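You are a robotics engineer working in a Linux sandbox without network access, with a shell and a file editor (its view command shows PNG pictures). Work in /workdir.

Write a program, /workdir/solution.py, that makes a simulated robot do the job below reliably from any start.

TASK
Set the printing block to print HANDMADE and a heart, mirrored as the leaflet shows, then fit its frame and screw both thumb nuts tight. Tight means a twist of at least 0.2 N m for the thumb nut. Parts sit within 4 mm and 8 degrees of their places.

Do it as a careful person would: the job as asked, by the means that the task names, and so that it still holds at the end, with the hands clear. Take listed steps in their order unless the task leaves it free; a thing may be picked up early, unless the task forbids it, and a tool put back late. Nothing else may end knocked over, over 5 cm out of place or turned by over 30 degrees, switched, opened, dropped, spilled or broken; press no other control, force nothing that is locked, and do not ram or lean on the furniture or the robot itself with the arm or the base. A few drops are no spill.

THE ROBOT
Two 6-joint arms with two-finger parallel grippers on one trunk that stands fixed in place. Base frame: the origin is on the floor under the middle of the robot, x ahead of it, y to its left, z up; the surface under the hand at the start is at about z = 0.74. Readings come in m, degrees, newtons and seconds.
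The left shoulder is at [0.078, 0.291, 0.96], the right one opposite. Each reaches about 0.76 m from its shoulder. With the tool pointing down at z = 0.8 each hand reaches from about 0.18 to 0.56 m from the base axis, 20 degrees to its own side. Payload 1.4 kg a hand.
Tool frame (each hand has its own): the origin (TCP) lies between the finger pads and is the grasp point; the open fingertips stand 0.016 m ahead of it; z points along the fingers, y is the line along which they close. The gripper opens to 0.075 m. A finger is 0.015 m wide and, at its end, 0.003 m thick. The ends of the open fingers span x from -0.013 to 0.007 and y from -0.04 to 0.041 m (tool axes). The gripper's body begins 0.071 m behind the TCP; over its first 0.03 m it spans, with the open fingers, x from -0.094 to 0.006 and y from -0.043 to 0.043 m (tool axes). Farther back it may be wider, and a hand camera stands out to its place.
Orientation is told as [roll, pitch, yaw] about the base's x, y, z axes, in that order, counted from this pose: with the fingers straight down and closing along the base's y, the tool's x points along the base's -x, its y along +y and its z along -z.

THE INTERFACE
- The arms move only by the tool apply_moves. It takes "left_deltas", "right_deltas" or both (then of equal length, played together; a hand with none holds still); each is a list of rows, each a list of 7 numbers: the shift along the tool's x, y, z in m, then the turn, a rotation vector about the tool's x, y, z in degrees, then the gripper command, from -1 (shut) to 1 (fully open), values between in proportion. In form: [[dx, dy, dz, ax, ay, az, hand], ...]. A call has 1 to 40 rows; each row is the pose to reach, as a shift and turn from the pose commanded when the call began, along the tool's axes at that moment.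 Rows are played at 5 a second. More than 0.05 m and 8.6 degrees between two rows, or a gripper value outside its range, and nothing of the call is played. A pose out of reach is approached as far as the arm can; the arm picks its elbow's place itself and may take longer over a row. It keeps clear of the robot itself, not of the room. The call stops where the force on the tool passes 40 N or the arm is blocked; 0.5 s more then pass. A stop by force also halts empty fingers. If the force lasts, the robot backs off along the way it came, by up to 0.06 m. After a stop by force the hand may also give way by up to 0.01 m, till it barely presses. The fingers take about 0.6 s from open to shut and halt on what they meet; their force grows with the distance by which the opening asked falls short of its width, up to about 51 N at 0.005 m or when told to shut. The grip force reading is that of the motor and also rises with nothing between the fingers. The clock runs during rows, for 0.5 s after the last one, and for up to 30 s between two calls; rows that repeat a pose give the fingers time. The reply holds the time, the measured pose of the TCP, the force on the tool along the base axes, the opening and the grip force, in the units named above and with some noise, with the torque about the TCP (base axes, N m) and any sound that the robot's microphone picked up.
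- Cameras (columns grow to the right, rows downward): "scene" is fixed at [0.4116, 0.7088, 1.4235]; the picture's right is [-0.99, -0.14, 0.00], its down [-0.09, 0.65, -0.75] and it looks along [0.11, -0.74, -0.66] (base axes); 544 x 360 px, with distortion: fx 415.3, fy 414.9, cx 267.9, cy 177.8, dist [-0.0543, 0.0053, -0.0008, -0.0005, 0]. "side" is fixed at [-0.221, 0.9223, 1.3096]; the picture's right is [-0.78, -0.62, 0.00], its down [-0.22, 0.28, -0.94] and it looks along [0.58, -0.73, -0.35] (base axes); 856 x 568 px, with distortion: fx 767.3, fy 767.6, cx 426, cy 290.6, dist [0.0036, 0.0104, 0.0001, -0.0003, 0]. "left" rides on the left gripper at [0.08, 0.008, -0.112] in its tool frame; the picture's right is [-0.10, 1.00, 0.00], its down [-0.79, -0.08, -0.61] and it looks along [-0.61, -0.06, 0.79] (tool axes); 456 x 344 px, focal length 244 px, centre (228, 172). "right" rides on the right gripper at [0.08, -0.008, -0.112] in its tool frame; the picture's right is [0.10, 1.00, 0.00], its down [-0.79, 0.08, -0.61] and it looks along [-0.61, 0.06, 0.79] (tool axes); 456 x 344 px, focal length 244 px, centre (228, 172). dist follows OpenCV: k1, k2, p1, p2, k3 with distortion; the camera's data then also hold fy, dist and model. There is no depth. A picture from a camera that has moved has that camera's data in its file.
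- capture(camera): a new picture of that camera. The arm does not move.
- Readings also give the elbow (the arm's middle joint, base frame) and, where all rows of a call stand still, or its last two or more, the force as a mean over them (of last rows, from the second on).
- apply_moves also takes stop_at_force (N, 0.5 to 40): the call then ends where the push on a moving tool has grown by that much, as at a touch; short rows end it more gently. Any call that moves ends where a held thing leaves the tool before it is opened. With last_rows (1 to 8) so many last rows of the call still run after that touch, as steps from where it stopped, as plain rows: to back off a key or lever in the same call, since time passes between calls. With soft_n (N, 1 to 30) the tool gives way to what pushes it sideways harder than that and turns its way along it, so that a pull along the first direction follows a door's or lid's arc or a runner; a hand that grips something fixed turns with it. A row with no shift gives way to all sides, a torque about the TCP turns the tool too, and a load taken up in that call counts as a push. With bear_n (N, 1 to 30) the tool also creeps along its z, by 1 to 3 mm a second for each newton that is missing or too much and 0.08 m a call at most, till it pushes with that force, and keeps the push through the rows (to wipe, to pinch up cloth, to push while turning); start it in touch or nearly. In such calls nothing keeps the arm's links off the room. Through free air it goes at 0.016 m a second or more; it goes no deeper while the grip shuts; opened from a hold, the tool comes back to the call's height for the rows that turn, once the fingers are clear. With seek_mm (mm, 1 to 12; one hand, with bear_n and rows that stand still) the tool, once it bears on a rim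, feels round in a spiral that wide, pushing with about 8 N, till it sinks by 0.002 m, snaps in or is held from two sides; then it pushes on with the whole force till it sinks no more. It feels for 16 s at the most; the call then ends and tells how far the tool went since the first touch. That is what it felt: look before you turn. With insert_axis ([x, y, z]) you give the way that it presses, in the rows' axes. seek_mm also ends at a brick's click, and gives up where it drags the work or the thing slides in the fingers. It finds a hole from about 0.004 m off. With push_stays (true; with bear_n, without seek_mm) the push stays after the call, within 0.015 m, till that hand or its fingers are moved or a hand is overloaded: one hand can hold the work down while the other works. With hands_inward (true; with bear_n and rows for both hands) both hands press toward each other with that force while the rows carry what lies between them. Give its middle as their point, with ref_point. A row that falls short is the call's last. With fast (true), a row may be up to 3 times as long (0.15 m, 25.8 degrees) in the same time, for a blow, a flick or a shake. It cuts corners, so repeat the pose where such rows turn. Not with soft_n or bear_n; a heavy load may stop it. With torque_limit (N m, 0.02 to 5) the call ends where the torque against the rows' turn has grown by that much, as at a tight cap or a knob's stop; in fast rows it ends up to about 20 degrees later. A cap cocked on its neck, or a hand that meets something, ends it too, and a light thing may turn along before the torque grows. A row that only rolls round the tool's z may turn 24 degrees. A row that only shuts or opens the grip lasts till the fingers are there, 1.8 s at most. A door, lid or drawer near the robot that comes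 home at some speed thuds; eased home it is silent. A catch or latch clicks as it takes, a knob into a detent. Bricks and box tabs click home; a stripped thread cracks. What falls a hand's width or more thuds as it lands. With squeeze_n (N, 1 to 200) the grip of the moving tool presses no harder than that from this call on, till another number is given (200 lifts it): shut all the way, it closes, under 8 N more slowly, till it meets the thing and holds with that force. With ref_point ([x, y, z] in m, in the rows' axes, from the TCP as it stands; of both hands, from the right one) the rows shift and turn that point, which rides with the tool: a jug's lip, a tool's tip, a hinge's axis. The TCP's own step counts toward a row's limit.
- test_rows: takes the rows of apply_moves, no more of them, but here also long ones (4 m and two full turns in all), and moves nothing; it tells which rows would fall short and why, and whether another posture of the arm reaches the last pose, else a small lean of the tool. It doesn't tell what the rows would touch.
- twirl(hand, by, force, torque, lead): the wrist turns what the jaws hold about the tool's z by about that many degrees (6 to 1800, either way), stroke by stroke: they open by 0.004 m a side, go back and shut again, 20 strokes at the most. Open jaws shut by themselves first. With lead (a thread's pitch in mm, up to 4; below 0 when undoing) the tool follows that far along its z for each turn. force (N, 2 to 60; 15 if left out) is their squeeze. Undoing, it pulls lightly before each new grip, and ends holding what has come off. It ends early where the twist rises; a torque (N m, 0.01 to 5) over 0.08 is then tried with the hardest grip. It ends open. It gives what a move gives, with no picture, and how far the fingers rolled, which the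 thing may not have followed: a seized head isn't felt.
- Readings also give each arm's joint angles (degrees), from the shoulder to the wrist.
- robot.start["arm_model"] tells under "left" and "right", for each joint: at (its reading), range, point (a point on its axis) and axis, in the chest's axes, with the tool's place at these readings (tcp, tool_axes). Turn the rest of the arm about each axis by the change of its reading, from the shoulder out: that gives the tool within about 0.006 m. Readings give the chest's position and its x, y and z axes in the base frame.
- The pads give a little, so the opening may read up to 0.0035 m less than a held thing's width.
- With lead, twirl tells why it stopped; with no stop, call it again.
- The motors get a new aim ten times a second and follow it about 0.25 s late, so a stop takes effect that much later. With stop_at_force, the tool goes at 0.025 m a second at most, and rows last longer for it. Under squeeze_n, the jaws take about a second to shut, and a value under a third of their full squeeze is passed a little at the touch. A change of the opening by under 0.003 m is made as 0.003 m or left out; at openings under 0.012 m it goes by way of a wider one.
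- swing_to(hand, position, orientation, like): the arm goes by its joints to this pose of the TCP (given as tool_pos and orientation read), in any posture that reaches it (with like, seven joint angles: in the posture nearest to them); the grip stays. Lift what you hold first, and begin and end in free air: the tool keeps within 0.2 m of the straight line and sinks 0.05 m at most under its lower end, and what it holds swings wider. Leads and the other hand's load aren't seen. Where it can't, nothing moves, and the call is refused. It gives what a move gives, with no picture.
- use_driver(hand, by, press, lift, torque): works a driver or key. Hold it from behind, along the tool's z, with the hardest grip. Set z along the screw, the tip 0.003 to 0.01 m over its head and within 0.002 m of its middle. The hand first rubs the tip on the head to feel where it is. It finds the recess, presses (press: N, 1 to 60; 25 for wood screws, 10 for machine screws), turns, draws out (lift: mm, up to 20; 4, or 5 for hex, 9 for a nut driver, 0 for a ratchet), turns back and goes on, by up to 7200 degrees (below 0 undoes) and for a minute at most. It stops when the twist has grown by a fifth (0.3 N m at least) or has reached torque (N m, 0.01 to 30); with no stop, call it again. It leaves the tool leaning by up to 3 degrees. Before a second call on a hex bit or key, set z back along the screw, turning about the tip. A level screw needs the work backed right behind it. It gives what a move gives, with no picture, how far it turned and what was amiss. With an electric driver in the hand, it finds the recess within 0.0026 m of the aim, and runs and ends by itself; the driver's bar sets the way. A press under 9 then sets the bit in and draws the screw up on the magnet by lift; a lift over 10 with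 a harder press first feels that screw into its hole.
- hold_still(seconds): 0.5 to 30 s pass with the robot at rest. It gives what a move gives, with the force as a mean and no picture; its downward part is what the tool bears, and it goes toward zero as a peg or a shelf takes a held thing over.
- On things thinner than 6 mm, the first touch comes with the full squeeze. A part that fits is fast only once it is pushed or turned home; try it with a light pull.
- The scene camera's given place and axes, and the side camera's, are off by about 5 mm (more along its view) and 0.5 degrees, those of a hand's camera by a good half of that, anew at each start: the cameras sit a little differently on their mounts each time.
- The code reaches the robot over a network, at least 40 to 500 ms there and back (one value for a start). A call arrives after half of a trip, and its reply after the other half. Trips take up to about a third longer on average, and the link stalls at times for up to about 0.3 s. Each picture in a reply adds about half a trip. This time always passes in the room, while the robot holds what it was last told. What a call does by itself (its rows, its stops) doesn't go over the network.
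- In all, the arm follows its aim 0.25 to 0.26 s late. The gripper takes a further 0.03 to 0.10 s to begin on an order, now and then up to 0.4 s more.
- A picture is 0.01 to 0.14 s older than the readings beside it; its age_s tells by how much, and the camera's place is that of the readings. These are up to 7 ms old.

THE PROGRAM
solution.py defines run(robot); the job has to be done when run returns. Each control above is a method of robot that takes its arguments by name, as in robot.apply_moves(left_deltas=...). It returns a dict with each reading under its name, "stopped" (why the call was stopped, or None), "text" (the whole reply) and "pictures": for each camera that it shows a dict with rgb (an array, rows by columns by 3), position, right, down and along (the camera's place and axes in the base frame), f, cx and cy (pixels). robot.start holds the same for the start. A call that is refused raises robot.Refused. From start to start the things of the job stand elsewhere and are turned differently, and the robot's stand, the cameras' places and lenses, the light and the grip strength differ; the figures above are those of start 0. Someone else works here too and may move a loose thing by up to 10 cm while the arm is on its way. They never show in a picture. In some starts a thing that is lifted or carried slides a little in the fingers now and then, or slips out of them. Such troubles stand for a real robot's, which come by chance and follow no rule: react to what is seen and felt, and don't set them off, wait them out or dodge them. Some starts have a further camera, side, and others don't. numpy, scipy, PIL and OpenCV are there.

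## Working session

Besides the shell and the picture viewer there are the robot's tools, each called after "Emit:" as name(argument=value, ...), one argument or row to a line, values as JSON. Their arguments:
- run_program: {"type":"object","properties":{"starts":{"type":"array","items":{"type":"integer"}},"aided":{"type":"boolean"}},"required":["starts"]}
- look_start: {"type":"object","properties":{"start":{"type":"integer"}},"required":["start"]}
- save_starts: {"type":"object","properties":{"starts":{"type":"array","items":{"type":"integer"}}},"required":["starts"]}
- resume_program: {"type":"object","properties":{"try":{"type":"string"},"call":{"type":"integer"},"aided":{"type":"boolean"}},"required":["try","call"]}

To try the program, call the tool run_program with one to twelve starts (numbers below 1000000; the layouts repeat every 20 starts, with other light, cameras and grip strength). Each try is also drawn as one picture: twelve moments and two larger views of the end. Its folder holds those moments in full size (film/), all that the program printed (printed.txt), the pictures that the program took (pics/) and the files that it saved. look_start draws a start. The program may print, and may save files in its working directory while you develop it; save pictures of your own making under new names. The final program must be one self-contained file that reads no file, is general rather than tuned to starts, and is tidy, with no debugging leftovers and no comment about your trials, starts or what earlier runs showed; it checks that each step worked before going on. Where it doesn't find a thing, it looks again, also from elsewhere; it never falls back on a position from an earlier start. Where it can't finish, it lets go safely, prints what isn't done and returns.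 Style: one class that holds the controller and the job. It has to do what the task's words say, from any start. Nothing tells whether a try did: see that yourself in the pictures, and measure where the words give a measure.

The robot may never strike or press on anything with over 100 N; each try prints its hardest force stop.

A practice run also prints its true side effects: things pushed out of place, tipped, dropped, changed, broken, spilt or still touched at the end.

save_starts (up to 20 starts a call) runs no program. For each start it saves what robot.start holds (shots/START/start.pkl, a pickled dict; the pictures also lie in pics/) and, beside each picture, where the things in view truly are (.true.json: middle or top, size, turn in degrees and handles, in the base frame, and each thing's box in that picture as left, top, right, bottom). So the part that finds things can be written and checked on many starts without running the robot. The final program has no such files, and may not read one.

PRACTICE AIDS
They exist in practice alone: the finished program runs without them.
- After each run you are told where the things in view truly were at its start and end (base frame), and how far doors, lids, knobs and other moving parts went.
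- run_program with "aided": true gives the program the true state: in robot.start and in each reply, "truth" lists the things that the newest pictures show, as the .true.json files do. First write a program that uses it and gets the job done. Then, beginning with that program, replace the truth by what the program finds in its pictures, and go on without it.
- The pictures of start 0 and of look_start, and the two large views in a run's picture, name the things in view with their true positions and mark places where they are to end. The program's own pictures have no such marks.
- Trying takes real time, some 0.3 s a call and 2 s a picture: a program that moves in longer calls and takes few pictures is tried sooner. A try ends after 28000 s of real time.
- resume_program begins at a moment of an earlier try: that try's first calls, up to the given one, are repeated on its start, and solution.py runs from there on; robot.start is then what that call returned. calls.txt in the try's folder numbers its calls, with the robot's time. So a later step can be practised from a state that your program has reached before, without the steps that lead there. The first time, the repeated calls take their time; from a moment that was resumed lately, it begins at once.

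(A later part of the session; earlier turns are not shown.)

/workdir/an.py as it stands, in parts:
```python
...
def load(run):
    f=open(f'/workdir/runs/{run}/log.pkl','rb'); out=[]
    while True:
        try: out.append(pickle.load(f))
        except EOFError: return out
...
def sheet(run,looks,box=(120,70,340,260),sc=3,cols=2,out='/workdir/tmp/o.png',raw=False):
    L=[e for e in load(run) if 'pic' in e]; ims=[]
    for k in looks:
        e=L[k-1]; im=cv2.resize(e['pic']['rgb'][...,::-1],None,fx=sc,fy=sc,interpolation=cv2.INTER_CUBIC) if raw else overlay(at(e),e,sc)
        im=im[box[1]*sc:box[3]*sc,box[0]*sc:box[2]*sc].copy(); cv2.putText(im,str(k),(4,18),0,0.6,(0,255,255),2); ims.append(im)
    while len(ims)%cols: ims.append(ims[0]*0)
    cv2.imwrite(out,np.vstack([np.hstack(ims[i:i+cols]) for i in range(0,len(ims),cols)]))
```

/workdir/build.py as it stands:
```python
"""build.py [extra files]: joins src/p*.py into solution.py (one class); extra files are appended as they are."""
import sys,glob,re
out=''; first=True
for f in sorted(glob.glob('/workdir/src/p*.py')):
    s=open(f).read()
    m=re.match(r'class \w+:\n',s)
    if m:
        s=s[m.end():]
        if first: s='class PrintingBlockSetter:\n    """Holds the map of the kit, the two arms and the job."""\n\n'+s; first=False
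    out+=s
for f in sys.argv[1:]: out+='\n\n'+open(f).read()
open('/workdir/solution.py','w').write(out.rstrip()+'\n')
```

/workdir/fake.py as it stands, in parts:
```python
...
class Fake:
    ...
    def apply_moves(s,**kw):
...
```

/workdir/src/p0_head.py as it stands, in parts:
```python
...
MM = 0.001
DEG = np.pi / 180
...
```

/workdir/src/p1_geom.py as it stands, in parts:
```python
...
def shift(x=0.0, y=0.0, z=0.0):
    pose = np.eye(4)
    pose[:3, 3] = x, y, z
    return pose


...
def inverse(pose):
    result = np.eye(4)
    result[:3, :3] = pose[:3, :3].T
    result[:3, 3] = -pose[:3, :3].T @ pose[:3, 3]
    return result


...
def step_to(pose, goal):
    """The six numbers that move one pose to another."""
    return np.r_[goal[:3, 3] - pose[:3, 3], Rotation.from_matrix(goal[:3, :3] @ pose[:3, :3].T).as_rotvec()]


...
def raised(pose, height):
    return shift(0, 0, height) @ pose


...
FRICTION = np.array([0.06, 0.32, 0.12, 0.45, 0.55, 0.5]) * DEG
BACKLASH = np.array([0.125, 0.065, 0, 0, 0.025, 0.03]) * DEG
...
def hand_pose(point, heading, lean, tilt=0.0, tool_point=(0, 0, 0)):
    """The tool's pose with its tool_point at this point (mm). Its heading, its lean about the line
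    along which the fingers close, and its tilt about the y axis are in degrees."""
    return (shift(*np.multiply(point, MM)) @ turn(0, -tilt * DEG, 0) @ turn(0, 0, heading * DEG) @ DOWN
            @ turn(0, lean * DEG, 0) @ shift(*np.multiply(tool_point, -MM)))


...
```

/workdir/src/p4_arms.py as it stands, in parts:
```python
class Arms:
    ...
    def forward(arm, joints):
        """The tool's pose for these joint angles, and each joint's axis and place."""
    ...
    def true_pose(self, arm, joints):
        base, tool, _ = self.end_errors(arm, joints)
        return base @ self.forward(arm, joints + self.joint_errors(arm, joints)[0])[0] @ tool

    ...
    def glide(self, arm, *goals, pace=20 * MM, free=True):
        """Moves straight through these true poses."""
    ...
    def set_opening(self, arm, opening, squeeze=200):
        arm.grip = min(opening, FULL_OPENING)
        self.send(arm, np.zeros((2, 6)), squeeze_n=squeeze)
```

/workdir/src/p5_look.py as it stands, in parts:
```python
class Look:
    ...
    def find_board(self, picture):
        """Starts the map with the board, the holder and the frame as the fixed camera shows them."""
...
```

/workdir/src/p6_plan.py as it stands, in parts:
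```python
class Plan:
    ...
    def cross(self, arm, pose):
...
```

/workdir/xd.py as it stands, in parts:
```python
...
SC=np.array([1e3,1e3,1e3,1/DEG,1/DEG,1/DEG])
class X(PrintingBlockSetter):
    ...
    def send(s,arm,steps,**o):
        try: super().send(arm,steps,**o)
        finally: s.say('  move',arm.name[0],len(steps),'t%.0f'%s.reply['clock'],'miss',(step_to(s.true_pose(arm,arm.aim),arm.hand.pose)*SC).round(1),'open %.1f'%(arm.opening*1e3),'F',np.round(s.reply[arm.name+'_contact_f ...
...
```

View /workdir/tmp/o.png

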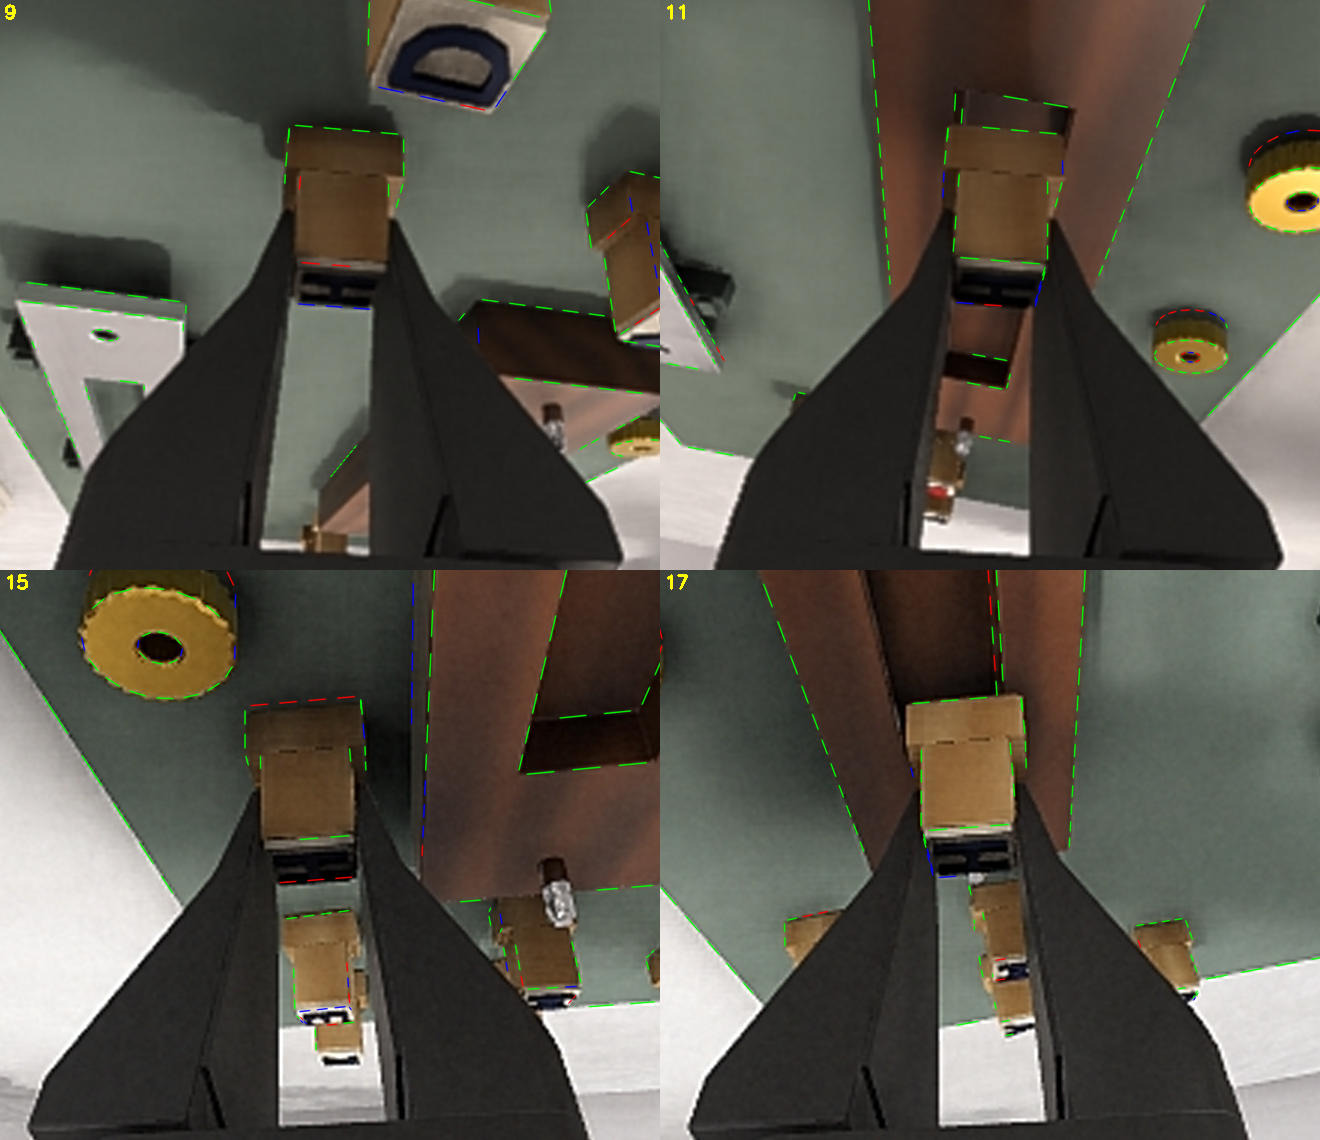

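```bash
cd /workdir && grep -E 'STEP|TROUBLE|PLAN|move . (2[0-9]|19) ' runs/009_start3/trace.txt | cut -c1-150 | tail -32; tail -42 runs/009_start3/trace.txt | grep -A30 -E '^18[5-9]' | cut -c1-210 | head -30
```

```text
51   move l 20 t112 miss [ 2.3 -1.1  5.6 -0.3 -0.8  0. ] open 17.5 F [-8.  6.  8.]  
51 TROUBLE the block did not enter the slot
57 STEP set the H in place 1
57 PLAN block H left psi -88 slant 25 None 0.1s
70   move l 21 t145 miss [ 1.  -0.7 -0.   0.1 -0.7 -0.1] open 17.6 F [-8.  5.  1.]  
74 STEP set the A in place 2
74 PLAN block A left psi -86 slant 25 None 0.1s
75   move l 19 t156 miss [ 0.  -0.8  0.2 -0.1 -0.1  0.1] open 31.6 F [ 6. -1. -1.]  
87   move l 21 t178 miss [ 2.1 -1.   4.6 -0.1 -0.6 -0.1] open 17.6 F [-7.  6.  6.]  
87 TROUBLE the block did not enter the slot
93 STEP set the A in place 2
93 PLAN block A left psi -88 slant 25 None 0.1s
107   move l 21 t213 miss [ 0.1  0.3  4.7  0.  -0.3  0. ] open 17.6 F [-8.  6.  8.]  
107 TROUBLE the block did not enter the slot
113 STEP set the A in place 2
113 PLAN block A left psi -88 slant 25 None 0.1s
129   move l 21 t250 miss [ 2.  -0.1  4.6 -0.4 -0.6 -0.1] open 17.6 F [-7.  7.  8.]  
129 TROUBLE the block did not enter the slot
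135 STEP set the A in place 2
135 PLAN block A left psi -88 slant 25 None 0.1s
150   move l 21 t286 miss [ 2.3 -2.3  8.2 -0.6 -0.7  0. ] open 17.5 F [-7.  6. 10.]  
150 TROUBLE the block did not enter the slot
156 STEP set the A in place 2
156 PLAN block A left psi -88 slant 25 None 0.1s
169   move l 21 t320 miss [ 0.9 -0.1  3.3 -0.2 -0.5  0. ] open 17.6 F [-7.  7.  5.]  
169 TROUBLE the block did not enter the slot
175 STEP set the H in place 1
184   move l 19 t354 miss [-0.4 -0.9 -0.6 -0.  -0.4 -0.1] open 74.8 F [5. 2. 0.]  
185   move r 19 t358 miss [-0.3  1.8  0.6  0.3  0.5 -0.3] open 74.9 F [-7. -4. -1.]  
190 PLAN block H left psi -88 slant 25 None 0.1s
191   move r 20 t371 miss [ 1.6  1.  -0.1  0.4 -0.5  0. ] open 74.9 F [ 5. -1.  1.]  
206 TROUBLE the block is not seen where it should be
185   move r 19 t358 miss [-0.3  1.8  0.6  0.3  0.5 -0.3] open 74.9 F [-7. -4. -1.]  
186 look 59 r True 457 0.83 inn [ 0.8  1.  -1.3  0.1  0.   0. ] 0.8s  
187   move r 8 t362 miss [ 1.1 -2.7 -0.5 -0.2  0.1  0. ] open 74.9 F [3. 1. 0.]  
188 look 60 r True 354 0.9 inn [-0.   0.5 -1.2  0.1 -0.1  0.1] 0.5s  [('nut', None, 4, 0.25, False)]
189   move r 6 t365 miss [-0.5 -0.3  0.2 -0.1 -0.  -0.1] open 74.9 F [ 9.  1. -1.]  
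190 look 61 r True 150 0.93 inn [ 0.9 -0.1  0.2 -0.  -0.1  0.1] 0.4s  
190 PLAN block H left psi -88 slant 25 None 0.1s
191   move r 20 t371 miss [ 1.6  1.  -0.1  0.4 -0.5  0. ] open 74.9 F [ 5. -1.  1.]  
192   move l 32 t378 miss [ 1.8 -0.3 -0.6 -0.2 -0.1  0.1] open 32.4 F [-6.  5.  1.]  
193 look 62 l True 239 0.77 inn [ 0.4  0.3  0.2  0.1 -0.   0.2] 0.7s  
194   move l 5 t381 miss [-0.6  1.5 -1.5  0.2  0.2  0.2] open 32.4 F [ 1. -0.  1.]  
195   move l 2 t383 miss [-0.2  1.1 -1.5  0.1  0.1  0.1] open 32.4 F [-4.  4.  1.]  
196   move l 2 t384 miss [-0.7  0.3 -1.   0.   0.  -0.2] open 32.4 F [ 2. -0.  1.]  
197 look 63 l True 223 0.69 inn [ 0.5  0.4 -0.4  0.1  0.   0.1] 0.7s  [('block', 'A', 27, 0.59, False), ('block', 'E', 20, 0.55, False), ('block', 'H', 17, 0.24, False)]
198 look 64 l True 222 0.72 inn [-0.1  0.  -0.2  0.  -0.  -0. ] 0.4s  [('block', 'A', 26, 0.58, False), ('block', 'H', 12, 0.58, False)]
199   move l 2 t387 miss [-0.6  0.  -0.6  0.  -0.1 -0.2] open 32.4 F [ 3. -3.  0.]  
200   move l 2 t390 miss [-0.6  0.8 -1.9  0.1  0.  -0.2] open 17.7 F [-3.  2.  1.]  
201 look 65 l True 191 0.74 inn [-0.5 -0.3 -0.3 -0.   0.  -0.1] 0.4s  [('block', 'M', 21, 0.57, False)]
202 look 66 l True 196 0.75 inn [ 0.1 -0.1  0.  -0.  -0.   0. ] 0.2s  [('block', 'M', 21, 0.57, False)]
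203   move l 6 t393 miss [ 0.9  0.4  1.4 -0.  -0.  -0.1] open 17.7 F [-0. -0. -3.]  
204   move l 6 t396 miss [-0.8  1.   1.4  0.   0.2  0.3] open 17.7 F [ 7. -6. -1.]  
205 look 67 l True 260 0.7 inn [-0.3 -0.5  0.2 -0.1  0.1 -0.1] 0.8s ('held', 27, 0.3, array([-0.,  0., -0.,  0.,  0., -0.])) [('block', 'A', 35, 0.0, True), ('block', 'H', 27, 0.3, False)]
206 look 68 l True 224 0.83 inn [ 0.   0.1  0.1  0.  -0.   0. ] 0.4s ('held', 27, 0.3, array([-0., -0.,  0., -0.,  0.,  0.])) [('block', 'A', 0, 0.0, True), ('block', 'H', 27, 0.3, False)]
206 TROUBLE the block is not seen where it should be
207   move l 6 t400 miss [ 0.6 -0.2  0.1 -0.1 -0.2  0.1] open 17.7 F [-0. -1. -4.]  
208   move l 7 t402 miss [-0.6 -1.4  0.  -0.1 -0.1  0. ] open 17.7 F [-0.  0.  3.]  
209 look 69 l True 214 0.69 inn [ 0.9 -0.2 -0.4  0.  -0.1  0. ] 1.4s ('held', 27, 0.26, array([-0., -0.,  0.,  0.,  0., -0.])) [('block', 'A', 0, 0.0, True), ('block', 'E', 12, 0.58, False), ('block', 'H', 27, 
210 look 70 l True 213 0.73 inn [ 0.9 -0.8  0.3 -0.1 -0.1  0. ] 1.2s ('held', 26, 0.27, array([-0., -0.,  0.,  0., -0., -0.])) [('block', 'A', 0, 0.0, True), ('block', 'H', 26, 0.27, False)]
210 END [('b', None, 44.9, 0.8, 0.0, 0.0, -0.0, 0.1), ('h', None, 0.0, 0.0, 0.0, 0.0, 0.0, 0.0), ('f', None, 135.6, 0.2, 12.0, -0.0, 0.0, 0.0), ('c', None, 134.5, 0.2, 0.0, -0.0, 0.0, -0.1), ('b', 'A', -57.4, -
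```

```bash
cd /workdir && grep -E '^(16[0-9]|17[0-9]|18[0-3]) ' runs/009_start3/trace.txt | cut -c1-250; python3 - <<'E'
exec(open('an.py').read())
L=[e for e in load('009_start3') if 'pic' in e]
for k in range(44,70,2):
    T=L[k]['truth']; print(k+1,[(t['name'][7],t['centre'],t['tilt']) for t in T if t['name'] in('letter h block','letter a block') and abs(t['centre'][1])<.15])
sheet('009_start3',[49,53,54,55,62,65],box=(120,20,340,230),sc=2,cols=3)
E
```

```text
160 look 50 l True 227 0.71 inn [ 0.7  0.4  0.4 -0.1 -0.1 -0. ] 0.2s  [('block', 'H', 25, 0.56, False)]
161   move l 2 t304 miss [-0.5  0.3 -0.9  0.1  0.3 -0.3] open 31.5 F [-5.  6.  1.]  
162   move l 2 t307 miss [ 2.3 -1.4 -0.6 -0.4 -0.4 -0. ] open 17.5 F [-6.  5.  1.]  
163 look 51 l True 198 0.7 inn [-1.1 -0.8 -0.1  0.1  0.1 -0.2] 0.5s  [('block', 'E', 21, 0.57, False), ('block', 'H', 22, 0.5, False)]
164   move l 6 t310 miss [ 0.6 -0.2  0.  -0.  -0.3  0. ] open 17.5 F [ 1. -1. -3.]  
165   move l 6 t312 miss [-0.  -0.4 -0.5 -0.1  0.2  0.2] open 17.5 F [ 5. -3. -2.]  
166 look 52 l True 252 0.84 inn [-0.2  0.1 -0.3 -0.1  0.1 -0. ] 0.4s ('held', 28, 0.57, array([ 0. , -0. , -0. , -0.1,  0. ,  0. ])) [('block', 'A', 28, 0.57, False), ('block', 'M', 4, 0.5, False)]
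167   move l 5 t315 miss [-0.1  0.2  0.9 -0.1 -0.1 -0.1] open 17.5 F [0. 0. 2.]  
168 look 53 l True 232 0.88 inn [ 0.4 -0.2  0.7 -0.   0.   0. ] 0.1s ('held', 25, 0.64, array([-0.,  0., -0.,  0.,  0.,  0.])) 
169   move l 21 t320 miss [ 0.9 -0.1  3.3 -0.2 -0.5  0. ] open 17.6 F [-7.  7.  5.]  
169 TROUBLE the block did not enter the slot
170   move l 6 t322 miss [ 0.5 -0.1 -0.3 -0.1 -0.1  0. ] open 17.6 F [ 1. -1. -4.]  
171   move l 9 t325 miss [-0.1 -0.3 -0.1  0.2 -0.   0. ] open 17.6 F [-1.  1.  2.]  
172 look 54 l True 241 0.67 inn [-0.9 -0.7 -0.3  0.1 -0.  -0.2] 0.8s ('held', 30, 0.63, array([ 0. , -0. , -0.1, -0.1, -0.1,  0. ])) [('block', 'H', 24, 0.0, True)]
173   move l 5 t328 miss [-3.3 -0.5  4.5 -0.1  0.8  0.3] open 17.7 F [-2.  2. 11.]  
174   move l 2 t330 miss [-1.5 -1.7  0.9 -0.5  0.6  0.3] open 31.8 F [-1.  0.  2.]  
175   move l 6 t332 miss [ 0.4 -1.6  2.1 -0.8  0.2  0.3] open 31.8 F [ 7. -7. -2.]  
175 STEP set the H in place 1
176   move l 16 t336 miss [ 0.9 -0.5  2.3  0.3 -0.4 -0.3] open 74.8 F [-3.  3. -3.]  
177 look 55 l True 428 0.88 inn [-0.2  0.3  0.3 -0.1  0.1 -0. ] 0.8s  [('block', 'H', 0, 0.0, True)]
178   move l 11 t341 miss [-1.  -0.7 -1.2  0.   0.2 -0. ] open 74.8 F [ 6. -3. -1.]  
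179 look 56 l True 409 0.86 inn [ 0.3 -0.3 -0.5  0.1 -0.2  0.1] 1.2s  [('nut', None, 28, 0.57, False), ('block', 'H', 0, 0.0, True)]
180   move l 8 t345 miss [-0.3  0.4 -0.2  0.2  0.2  0.1] open 74.8 F [-8.  1. -0.]  
181 look 57 l True 315 0.94 inn [ 0.1 -0.5  0.1 -0.2 -0.2  0.1] 0.6s  [('block', 'H', 0, 0.0, True)]
182   move l 6 t348 miss [-0.4  0.8  0.6  0.1  0.1 -0. ] open 74.8 F [ 7. -1. -0.]  
183 look 58 l True 197 0.93 inn [-0.3 -0.5 -0.6 -0.1  0.2 -0.1] 0.5s  [('block', 'H', 0, 0.0, True)]
45 [('h', [0.475, -0.057, 0.778], 0), ('a', [0.421, -0.072, 0.766], 0)]
47 [('h', [0.475, -0.057, 0.778], 0), ('a', [0.474, -0.035, 0.798], 8)]
49 [('h', [0.475, -0.058, 0.778], 0), ('a', [0.422, -0.073, 0.766], 0)]
51 [('h', [0.475, -0.058, 0.778], 0), ('a', [0.424, -0.074, 0.767], 0)]
53 [('h', [0.475, -0.058, 0.778], 0), ('a', [0.475, -0.037, 0.799], 7)]
55 [('h', [0.419, -0.09, 0.766], 0), ('a', [0.418, -0.074, 0.766], 0)]
57 [('h', [0.419, -0.09, 0.766], 0), ('a', [0.418, -0.074, 0.766], 0)]
59 [('h', [0.419, -0.09, 0.766], 0), ('a', [0.418, -0.074, 0.766], 0)]
61 [('h', [0.419, -0.09, 0.766], 0), ('a', [0.418, -0.074, 0.766], 0)]
63 [('h', [0.419, -0.09, 0.766], 0), ('a', [0.418, -0.074, 0.766], 0)]
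65 [('h', [0.418, -0.09, 0.766], 0), ('a', [0.418, -0.074, 0.766], 0)]
67 [('h', [0.474, -0.056, 0.827], 7), ('a', [0.473, -0.04, 0.827], 7)]
69 [('h', [0.421, -0.08, 0.785], 0), ('a', [0.421, -0.064, 0.785], 0)]
```

View /workdir/tmp/o.png

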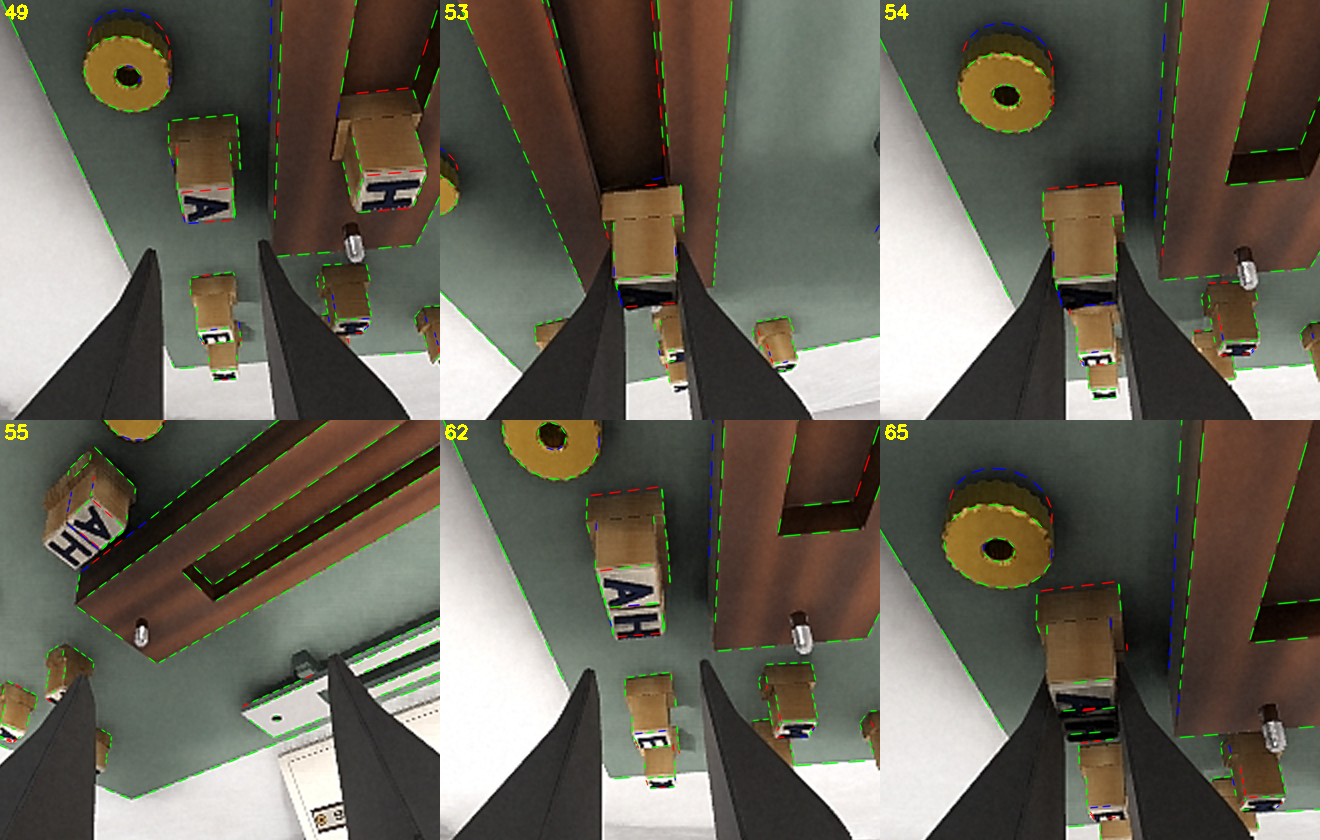

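```bash
cd /workdir
cat > x3.py <<'E'
def run(robot):
    np.set_printoptions(precision=2,suppress=True,linewidth=200,legacy='1.25')
    s=X(robot); s.find_board(robot.start['pictures']['scene']); L,R=s.arms
    c=s.holder.pose@hand_pose((0,-40,110),-90,-25); s.cross(L,c); s.glide(L,c); rng=np.random.default_rng(0)
    miss=lambda:(step_to(s.true_pose(L,L.aim),L.hand.pose)*SC)[:3]
    def rep(name,E): E=np.array(E); print(name,'mean',E.mean(0),'std',E.std(0))
    def zero(n=2): s.send(L,np.zeros((n,6)))
    def centre(n=2):
        o=s.forward(L,L.command)[0]; L.command=L.command-FRICTION*L.drag; s.send(L,[step_to(np.eye(4),inverse(o)@s.forward(L,L.command)[0])]*n)
    for name,fn in(('zero',lambda:None),('centre',centre)):
        E=[];D=[]
        for k in range(5):
            s.glide(L,shift(*rng.uniform(-6,6,3)*MM)@c,pace=5*MM,free=False); a=miss(); fn(); b=miss(); E.append(b-a)
            for j in range(3): zero(); D.append(miss()-b); b=miss()
        rep(name+' first',E); rep(name+' later',D)
    E=[]
    for k in range(8): s.glide(L,raised(c,8*MM),pace=5*MM,free=False); s.glide(L,c,pace=5*MM,free=False); E.append(miss())
    rep('same',E); print(np.array(E).T)
    E=[]
    for k in range(8): s.glide(L,raised(c,8*MM),pace=5*MM,free=False); s.glide(L,c,pace=1*MM,free=False); E.append(miss())
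    rep('slow',E)
    E=[]
    for k in range(8): s.glide(L,raised(c,8*MM),pace=5*MM,free=False); s.glide(L,c,pace=50*MM,free=False); E.append(miss())
    rep('fast',E)
    for ax in range(3):
        E=[]; s.glide(L,c,free=False)
        for k in range(1,15): s.glide(L,shift(*np.eye(3)[ax]*-0.5*k*MM)@c,free=False); E.append(miss())
        print('creep',ax); print(np.array(E).T.round(1))
    E=[]
    for k in range(6):
        s.glide(L,shift(*rng.uniform(-6,6,3)*MM)@c,pace=5*MM,free=False); a=miss(); s.set_opening(L,0.03*(k%2),20); E.append(miss()-a)
    rep('grip',E)
    r=robot.apply_moves(left_deltas=[[0,0.04*k,0,0,0,0,1] for k in range(1,6)]); print(r['stopped'],r['text'][:300])
    r=robot.apply_moves(left_deltas=[[0,-0.04*k,0,0,0,0,1] for k in range(1,9)]); print(r['stopped'],r['text'][:300])
E
python3 build.py xd.py x3.py
```

```text
(no output)
```

Emit:
run_program(
  starts=[3],
)

```text
start 3: the program ran to its end; ended at 246 s after 154 calls; force stops 0; side effects: none; picture: runs/010_start3/film.png
truly, at the start (base frame, m): type holder middle [0.474, 0.006, 0.768], turned -88.0 degrees; letter h block middle [0.559, -0.176, 0.766], turned -82.0 degrees; letter a block middle [0.476, 0.252, 0.766], turned -86.0 degrees; letter n block middle [0.548, 0.194, 0.766], turned -91.0 degrees; letter d block middle [0.408, 0.19, 0.766], turned -84.0 degrees; letter m block middle [0.489, -0.178, 0.766], turned -92.0 degrees; letter a block middle [0.491, -0.238, 0.766], turned -85.0 degrees; letter d block middle [0.561, -0.236, 0.766], turned 89.0 degrees; letter e block middle [0.419, -0.18, 0.766], turned 95.0 degrees; heart block middle [0.478, 0.192, 0.766], turned 92.0 degrees; locking frame middle [0.608, 0.01, 0.763], turned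 -88.0 degrees; thumb nut middle [0.399, 0.048, 0.754], turned -88.0 degrees; thumb nut middle [0.402, -0.04, 0.754], turned -88.0 degrees; letter t block middle [0.407, 0.25, 0.766], turned -94.0 degrees; letter l block middle [0.546, 0.254, 0.766], turned -83.0 degrees; letter k block middle [0.421, -0.24, 0.766], turned -88.0 degrees
truly, at the end (base frame, m): type holder middle [0.474, 0.006, 0.768], turned -88.0 degrees; letter h block middle [0.559, -0.176, 0.766], turned -82.0 degrees; letter a block middle [0.476, 0.252, 0.766], turned -86.0 degrees; letter n block middle [0.548, 0.194, 0.766], turned -91.0 degrees; letter d block middle [0.408, 0.19, 0.766], turned -84.0 degrees; letter m block middle [0.489, -0.178, 0.766], turned -92.0 degrees; letter a block middle [0.491, -0.238, 0.766], turned -85.0 degrees; letter d block middle [0.561, -0.236, 0.766], turned 89.0 degrees; letter e block middle [0.419, -0.18, 0.766], turned 95.0 degrees; heart block middle [0.478, 0.192, 0.766], turned 92.0 degrees; locking frame middle [0.608, 0.01, 0.763], turned -88.0 degrees; thumb nut middle [0.399, 0.048, 0.754], turned -88.0 degrees; thumb nut middle [0.402, -0.04, 0.754], turned -88.0 degrees; letter k block middle [0.421, -0.24, 0.766], turned -88.0 degrees; printing project board middle [0.519, 0.008, 0.751], turned -88.0 degrees; letter t block middle [0.407, 0.25, 0.766], turned -94.0 degrees
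zero first mean [0. 0. 0.] std [0. 0. 0.]
zero later mean [-0.04 -0.05 -0.01] std [0.25 0.18 0.09]
centre first mean [-0.06 -0.22  0.08] std [1.1  0.75 1.  ]
centre later mean [-0.07  0.05 -0.06] std [0.12 0.12 0.13]
same mean [-0.94  1.73 -1.07] std [0.31 0.35 0.67]
[[-1.09 -0.59 -0.69 -1.39 -0.5  -0.89 -1.29 -1.1 ]
 [ 1.21  1.41  1.61  1.51  1.62  2.21  2.11  2.11]
 [-1.32 -2.12 -1.22 -0.82 -0.02 -1.52 -1.42 -0.12]]
slow mean [-1.44  1.52 -1.53] std [0.85 0.67 1.31]
fast mean [-2.7   2.29  0.29] std [0.51 0.32 0.71]
creep 0
[[-1.7 -1.1 -0.6 -1.6 -3.4 -2.  -2.9 -2.4 -1.9 -1.9 -2.1 -1.6 -2.2 -1.7]
 [ 0.7  0.7  0.7  1.7  2.2  1.9  1.7  1.6  1.6  0.9  1.5  1.5  1.3  1.3]
 [ 0.9  1.3  1.5  1.4  1.2  1.5  1.1  1.2  1.2  1.4  1.1  1.2  1.   1. ]]
creep 1
[[-2.5 -2.6 -2.7 -3.6 -3.5 -3.6 -2.4 -2.6 -2.2 -2.2 -2.6 -2.6 -2.2 -2.8]
 [ 1.6  1.2  1.7  1.2  1.9  2.2  0.6  1.1  0.8  1.4  1.4  1.9  1.5  1.3]
 [ 1.5  2.3  2.2  2.1  2.1  2.1  2.4  2.3  2.2  2.3  2.2  2.2  2.6  2.3]]
creep 2
[[-2.2 -2.2 -2.7 -2.3 -2.1 -2.4 -3.2 -2.8 -2.4 -2.4 -3.2 -2.9 -2.9 -3. ]
 [ 0.4  0.7  1.5  0.4  0.6  0.8  1.2  1.3  1.5  1.6  1.2  1.5  1.5  1.1]
 [ 1.8  0.9 -0.6  0.6  1.2  0.3 -0.9 -0.2 -0.   0.4 -0.6 -0.4  0.1 -0.5]]
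grip mean [-0.73  0.63 -0.5 ] std [1.84 1.7  2.88]
None clock: 242.8
left_tool_pos: [0.5022, -0.0359, 0.8618]
left_orientation: [0.8, -24.6, -88.8]
left_contact_force: [-2.6, 2.8, 0.7]
left_ft_torque: [0.03, -0.08, 0.07]
left_opening: 0.0746
left_grip_force: 0.0
left_joint angles: [34.9, 72.2, 0.0, 17.3, 74.7, 70.8, -51.1]
left_elbow: [0.2828, 0.1451, 1.
None clock: 245.4
left_tool_pos: [0.2045, -0.0355, 0.8567]
left_orientation: [-1.4, -23.0, -89.2]
left_contact_force: [1.9, -4.3, -0.8]
left_ft_torque: [0.01, 0.09, -0.07]
left_opening: 0.0746
left_grip_force: 0.1
left_joint angles: [64.5, 16.5, 0.0, 114.9, 28.1, 79.3, -23.1]
left_elbow: [0.1011, 0.2139,
```

```bash
cd /workdir && head -30 runs/010_start3/printed.txt
```

```text
zero first mean [0. 0. 0.] std [0. 0. 0.]
zero later mean [-0.04 -0.05 -0.01] std [0.25 0.18 0.09]
centre first mean [-0.06 -0.22  0.08] std [1.1  0.75 1.  ]
centre later mean [-0.07  0.05 -0.06] std [0.12 0.12 0.13]
same mean [-0.94  1.73 -1.07] std [0.31 0.35 0.67]
[[-1.09 -0.59 -0.69 -1.39 -0.5  -0.89 -1.29 -1.1 ]
 [ 1.21  1.41  1.61  1.51  1.62  2.21  2.11  2.11]
 [-1.32 -2.12 -1.22 -0.82 -0.02 -1.52 -1.42 -0.12]]
slow mean [-1.44  1.52 -1.53] std [0.85 0.67 1.31]
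fast mean [-2.7   2.29  0.29] std [0.51 0.32 0.71]
creep 0
[[-1.7 -1.1 -0.6 -1.6 -3.4 -2.  -2.9 -2.4 -1.9 -1.9 -2.1 -1.6 -2.2 -1.7]
 [ 0.7  0.7  0.7  1.7  2.2  1.9  1.7  1.6  1.6  0.9  1.5  1.5  1.3  1.3]
 [ 0.9  1.3  1.5  1.4  1.2  1.5  1.1  1.2  1.2  1.4  1.1  1.2  1.   1. ]]
creep 1
[[-2.5 -2.6 -2.7 -3.6 -3.5 -3.6 -2.4 -2.6 -2.2 -2.2 -2.6 -2.6 -2.2 -2.8]
 [ 1.6  1.2  1.7  1.2  1.9  2.2  0.6  1.1  0.8  1.4  1.4  1.9  1.5  1.3]
 [ 1.5  2.3  2.2  2.1  2.1  2.1  2.4  2.3  2.2  2.3  2.2  2.2  2.6  2.3]]
creep 2
[[-2.2 -2.2 -2.7 -2.3 -2.1 -2.4 -3.2 -2.8 -2.4 -2.4 -3.2 -2.9 -2.9 -3. ]
 [ 0.4  0.7  1.5  0.4  0.6  0.8  1.2  1.3  1.5  1.6  1.2  1.5  1.5  1.1]
 [ 1.8  0.9 -0.6  0.6  1.2  0.3 -0.9 -0.2 -0.   0.4 -0.6 -0.4  0.1 -0.5]]
grip mean [-0.73  0.63 -0.5 ] std [1.84 1.7  2.88]
None clock: 242.8
left_tool_pos: [0.5022, -0.0359, 0.8618]
left_orientation: [0.8, -24.6, -88.8]
left_contact_force: [-2.6, 2.8, 0.7]
left_ft_torque: [0.03, -0.08, 0.07]
left_opening: 0.0746
left_grip_force: 0.0
```

```bash
cd /workdir && tail -13 runs/010_start3/trace.txt | cut -c1-120; cat > x3.py <<'E'
def run(robot):
    np.set_printoptions(precision=2,suppress=True,linewidth=200,legacy='1.25')
    s=X(robot); s.find_board(robot.start['pictures']['scene']); L,R=s.arms
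    c=s.holder.pose@hand_pose((0,-20,80),-90,-25); s.cross(L,c); s.glide(L,c); s.glide(L,c); rng=np.random.default_rng(0)
    miss=lambda:(step_to(s.true_pose(L,L.aim),L.hand.pose)*SC)[:3]
    def rep(name,E): E=np.array(E); print(name,'mean',E.mean(0),'std',E.std(0),file=s.f)
    def centre(n=2):
        o=s.forward(L,L.command)[0]; L.command=L.command-FRICTION*L.drag; s.send(L,[step_to(np.eye(4),inverse(o)@s.forward(L,L.command)[0])]*n)
    for name,fn in(('lead',lambda:None),('centre',centre)):
      for sq in (20,200):
        E=[];J=[]
        for k in range(8):
            s.glide(L,shift(*rng.uniform(-6,6,3)*MM)@c,pace=5*MM); fn(); a=miss(); q=L.joints; s.set_opening(L,0.02+0.012*(k%2),sq); E.append(miss()-a); J.append((L.joints-q)/DEG*L.drag)
        rep(name+str(sq),E); rep('  joints',J)
    # wobble of tiny commands
    for amp in (0.00001,0.0001):
        Q=[]
        for k in range(16): s.send(L,[np.r_[amp*(-1)**k,0,0,0,0,0]]*2); Q.append(np.r_[miss(),(L.joints-L.aim)/DEG])
        rep('tiny%g'%amp,Q)
    s.f.flush()
E
python3 build.py xd.py x3.py
```

```text
140   move l 2 t217 miss [-3.   1.1 -0.5  0.2  0.3 -0.1] open 75.0 F [ 3. -2.  0.]  
141   move l 3 t218 miss [-2.9  1.1  1.7  0.1  0.4 -0.2] open 75.0 F [-8.  6. -0.]  
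142   move l 2 t224 miss [-6.4  2.8 -2.9  0.8  1.1 -0.5] open 0.0 F [ 7. -5.  0.]  
143   move l 2 t225 miss [-3.  -0.3  1.9  0.1  0.5 -0.4] open 0.0 F [-0.  0. -3.]  
144   move l 2 t226 miss [-4.8  2.6  2.   0.3  0.8 -0.4] open 30.0 F [ 8. -6.  0.]  
145   move l 4 t228 miss [-3.9  1.2  2.   0.1  0.6 -0.4] open 30.0 F [ 8. -6.  0.]  
146   move l 2 t231 miss [-3.  -0.1  6.1 -0.   0.2 -0.4] open 0.0 F [-5.  4. -1.]  
147   move l 4 t232 miss [-2.5  1.3 -0.6  0.3  0.2  0.1] open 0.0 F [ 5. -2.  1.]  
148   move l 2 t234 miss [-0.6 -0.1  1.   0.1 -0.2  0.1] open 30.0 F [-4.  4.  1.]  
149   move l 3 t236 miss [-1.9  0.8  2.2  0.3 -0.   0.1] open 30.0 F [-8.  6.  0.]  
150   move l 2 t238 miss [-3.7  2.9 -0.9  0.8  0.7  0.2] open 0.0 F [-3.  4. -2.]  
151   move l 3 t240 miss [-1.7  1.4  2.4  0.5 -0.  -0.1] open 0.0 F [-10.   6.  -2.]  
152   move l 2 t241 miss [-1.7  1.3  1.3  0.6  0.1 -0.1] open 30.0 F [-9.  6. -1.]  
```

Emit:
run_program(
  starts=[3],
)

```text
start 3: the program ran to its end; ended at 174 s after 115 calls; force stops 0; side effects: none; picture: runs/011_start3/film.png
truly, at the start (base frame, m): type holder middle [0.474, 0.006, 0.768], turned -88.0 degrees; letter h block middle [0.559, -0.176, 0.766], turned -82.0 degrees; letter a block middle [0.476, 0.252, 0.766], turned -86.0 degrees; letter n block middle [0.548, 0.194, 0.766], turned -91.0 degrees; letter d block middle [0.408, 0.19, 0.766], turned -84.0 degrees; letter m block middle [0.489, -0.178, 0.766], turned -92.0 degrees; letter a block middle [0.491, -0.238, 0.766], turned -85.0 degrees; letter d block middle [0.561, -0.236, 0.766], turned 89.0 degrees; letter e block middle [0.419, -0.18, 0.766], turned 95.0 degrees; heart block middle [0.478, 0.192, 0.766], turned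 92.0 degrees; locking frame middle [0.608, 0.01, 0.763], turned -88.0 degrees; thumb nut middle [0.399, 0.048, 0.754], turned -88.0 degrees; thumb nut middle [0.402, -0.04, 0.754], turned -88.0 degrees; letter t block middle [0.407, 0.25, 0.766], turned -94.0 degrees; letter l block middle [0.546, 0.254, 0.766], turned -83.0 degrees; letter k block middle [0.421, -0.24, 0.766], turned -88.0 degrees
truly, at the end (base frame, m): type holder middle [0.474, 0.006, 0.768], turned -88.0 degrees; letter h block middle [0.559, -0.176, 0.766], turned -82.0 degrees; letter a block middle [0.476, 0.252, 0.766], turned -86.0 degrees; letter n block middle [0.548, 0.194, 0.766], turned -91.0 degrees; letter d block middle [0.408, 0.19, 0.766], turned -84.0 degrees; letter m block middle [0.489, -0.178, 0.766], turned -92.0 degrees; letter a block middle [0.491, -0.238, 0.766], turned -85.0 degrees; letter d block middle [0.561, -0.236, 0.766], turned 89.0 degrees; letter e block middle [0.419, -0.18, 0.766], turned 95.0 degrees; heart block middle [0.478, 0.192, 0.766], turned 92.0 degrees; locking frame middle [0.608, 0.01, 0.763], turned -88.0 degrees; thumb nut middle [0.399, 0.048, 0.754], turned -88.0 degrees; thumb nut middle [0.402, -0.04, 0.754], turned -88.0 degrees; printing project board middle [0.519, 0.008, 0.751], turned -88.0 degrees; letter k block middle [0.421, -0.24, 0.766], turned -88.0 degrees; letter t block middle [0.407, 0.25, 0.766], turned -94.0 degrees
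```

```bash
cd /workdir && grep -v ' move ' runs/011_start3/trace.txt
```

```text
lead20 mean [-0.1   0.11 -0.22] std [1.11 0.85 0.64]
  joints mean [-0.01  0.16  0.25  0.23  0.06  0.09] std [0.04 0.15 0.33 0.19 0.09 0.11]
lead200 mean [-0.11  0.15 -0.21] std [0.55 0.58 0.9 ]
  joints mean [0.   0.1  0.32 0.41 0.05 0.02] std [0.07 0.18 0.38 0.29 0.1  0.06]
centre20 mean [-0.35  0.05 -0.24] std [1.07 0.72 1.54]
  joints mean [-0.03 -0.02 -0.2  -0.11 -0.03 -0.02] std [0.04 0.11 0.47 0.28 0.03 0.04]
centre200 mean [ 0.11 -0.21  0.22] std [1.   0.99 1.32]
  joints mean [-0.02 -0.02  0.04  0.02  0.   -0.01] std [0.02 0.04 0.34 0.09 0.01 0.02]
tiny1e-05 mean [ 1.97 -0.73  2.14  0.04  0.06 -0.55  0.15  0.07  0.02] std [0.08 0.03 0.16 0.01 0.05 0.07 0.05 0.02 0.02]
tiny0.0001 mean [ 1.57 -0.67  1.59  0.01  0.16 -0.63  0.29  0.08 -0.  ] std [0.21 0.08 0.19 0.01 0.04 0.1  0.07 0.03 0.02]
```

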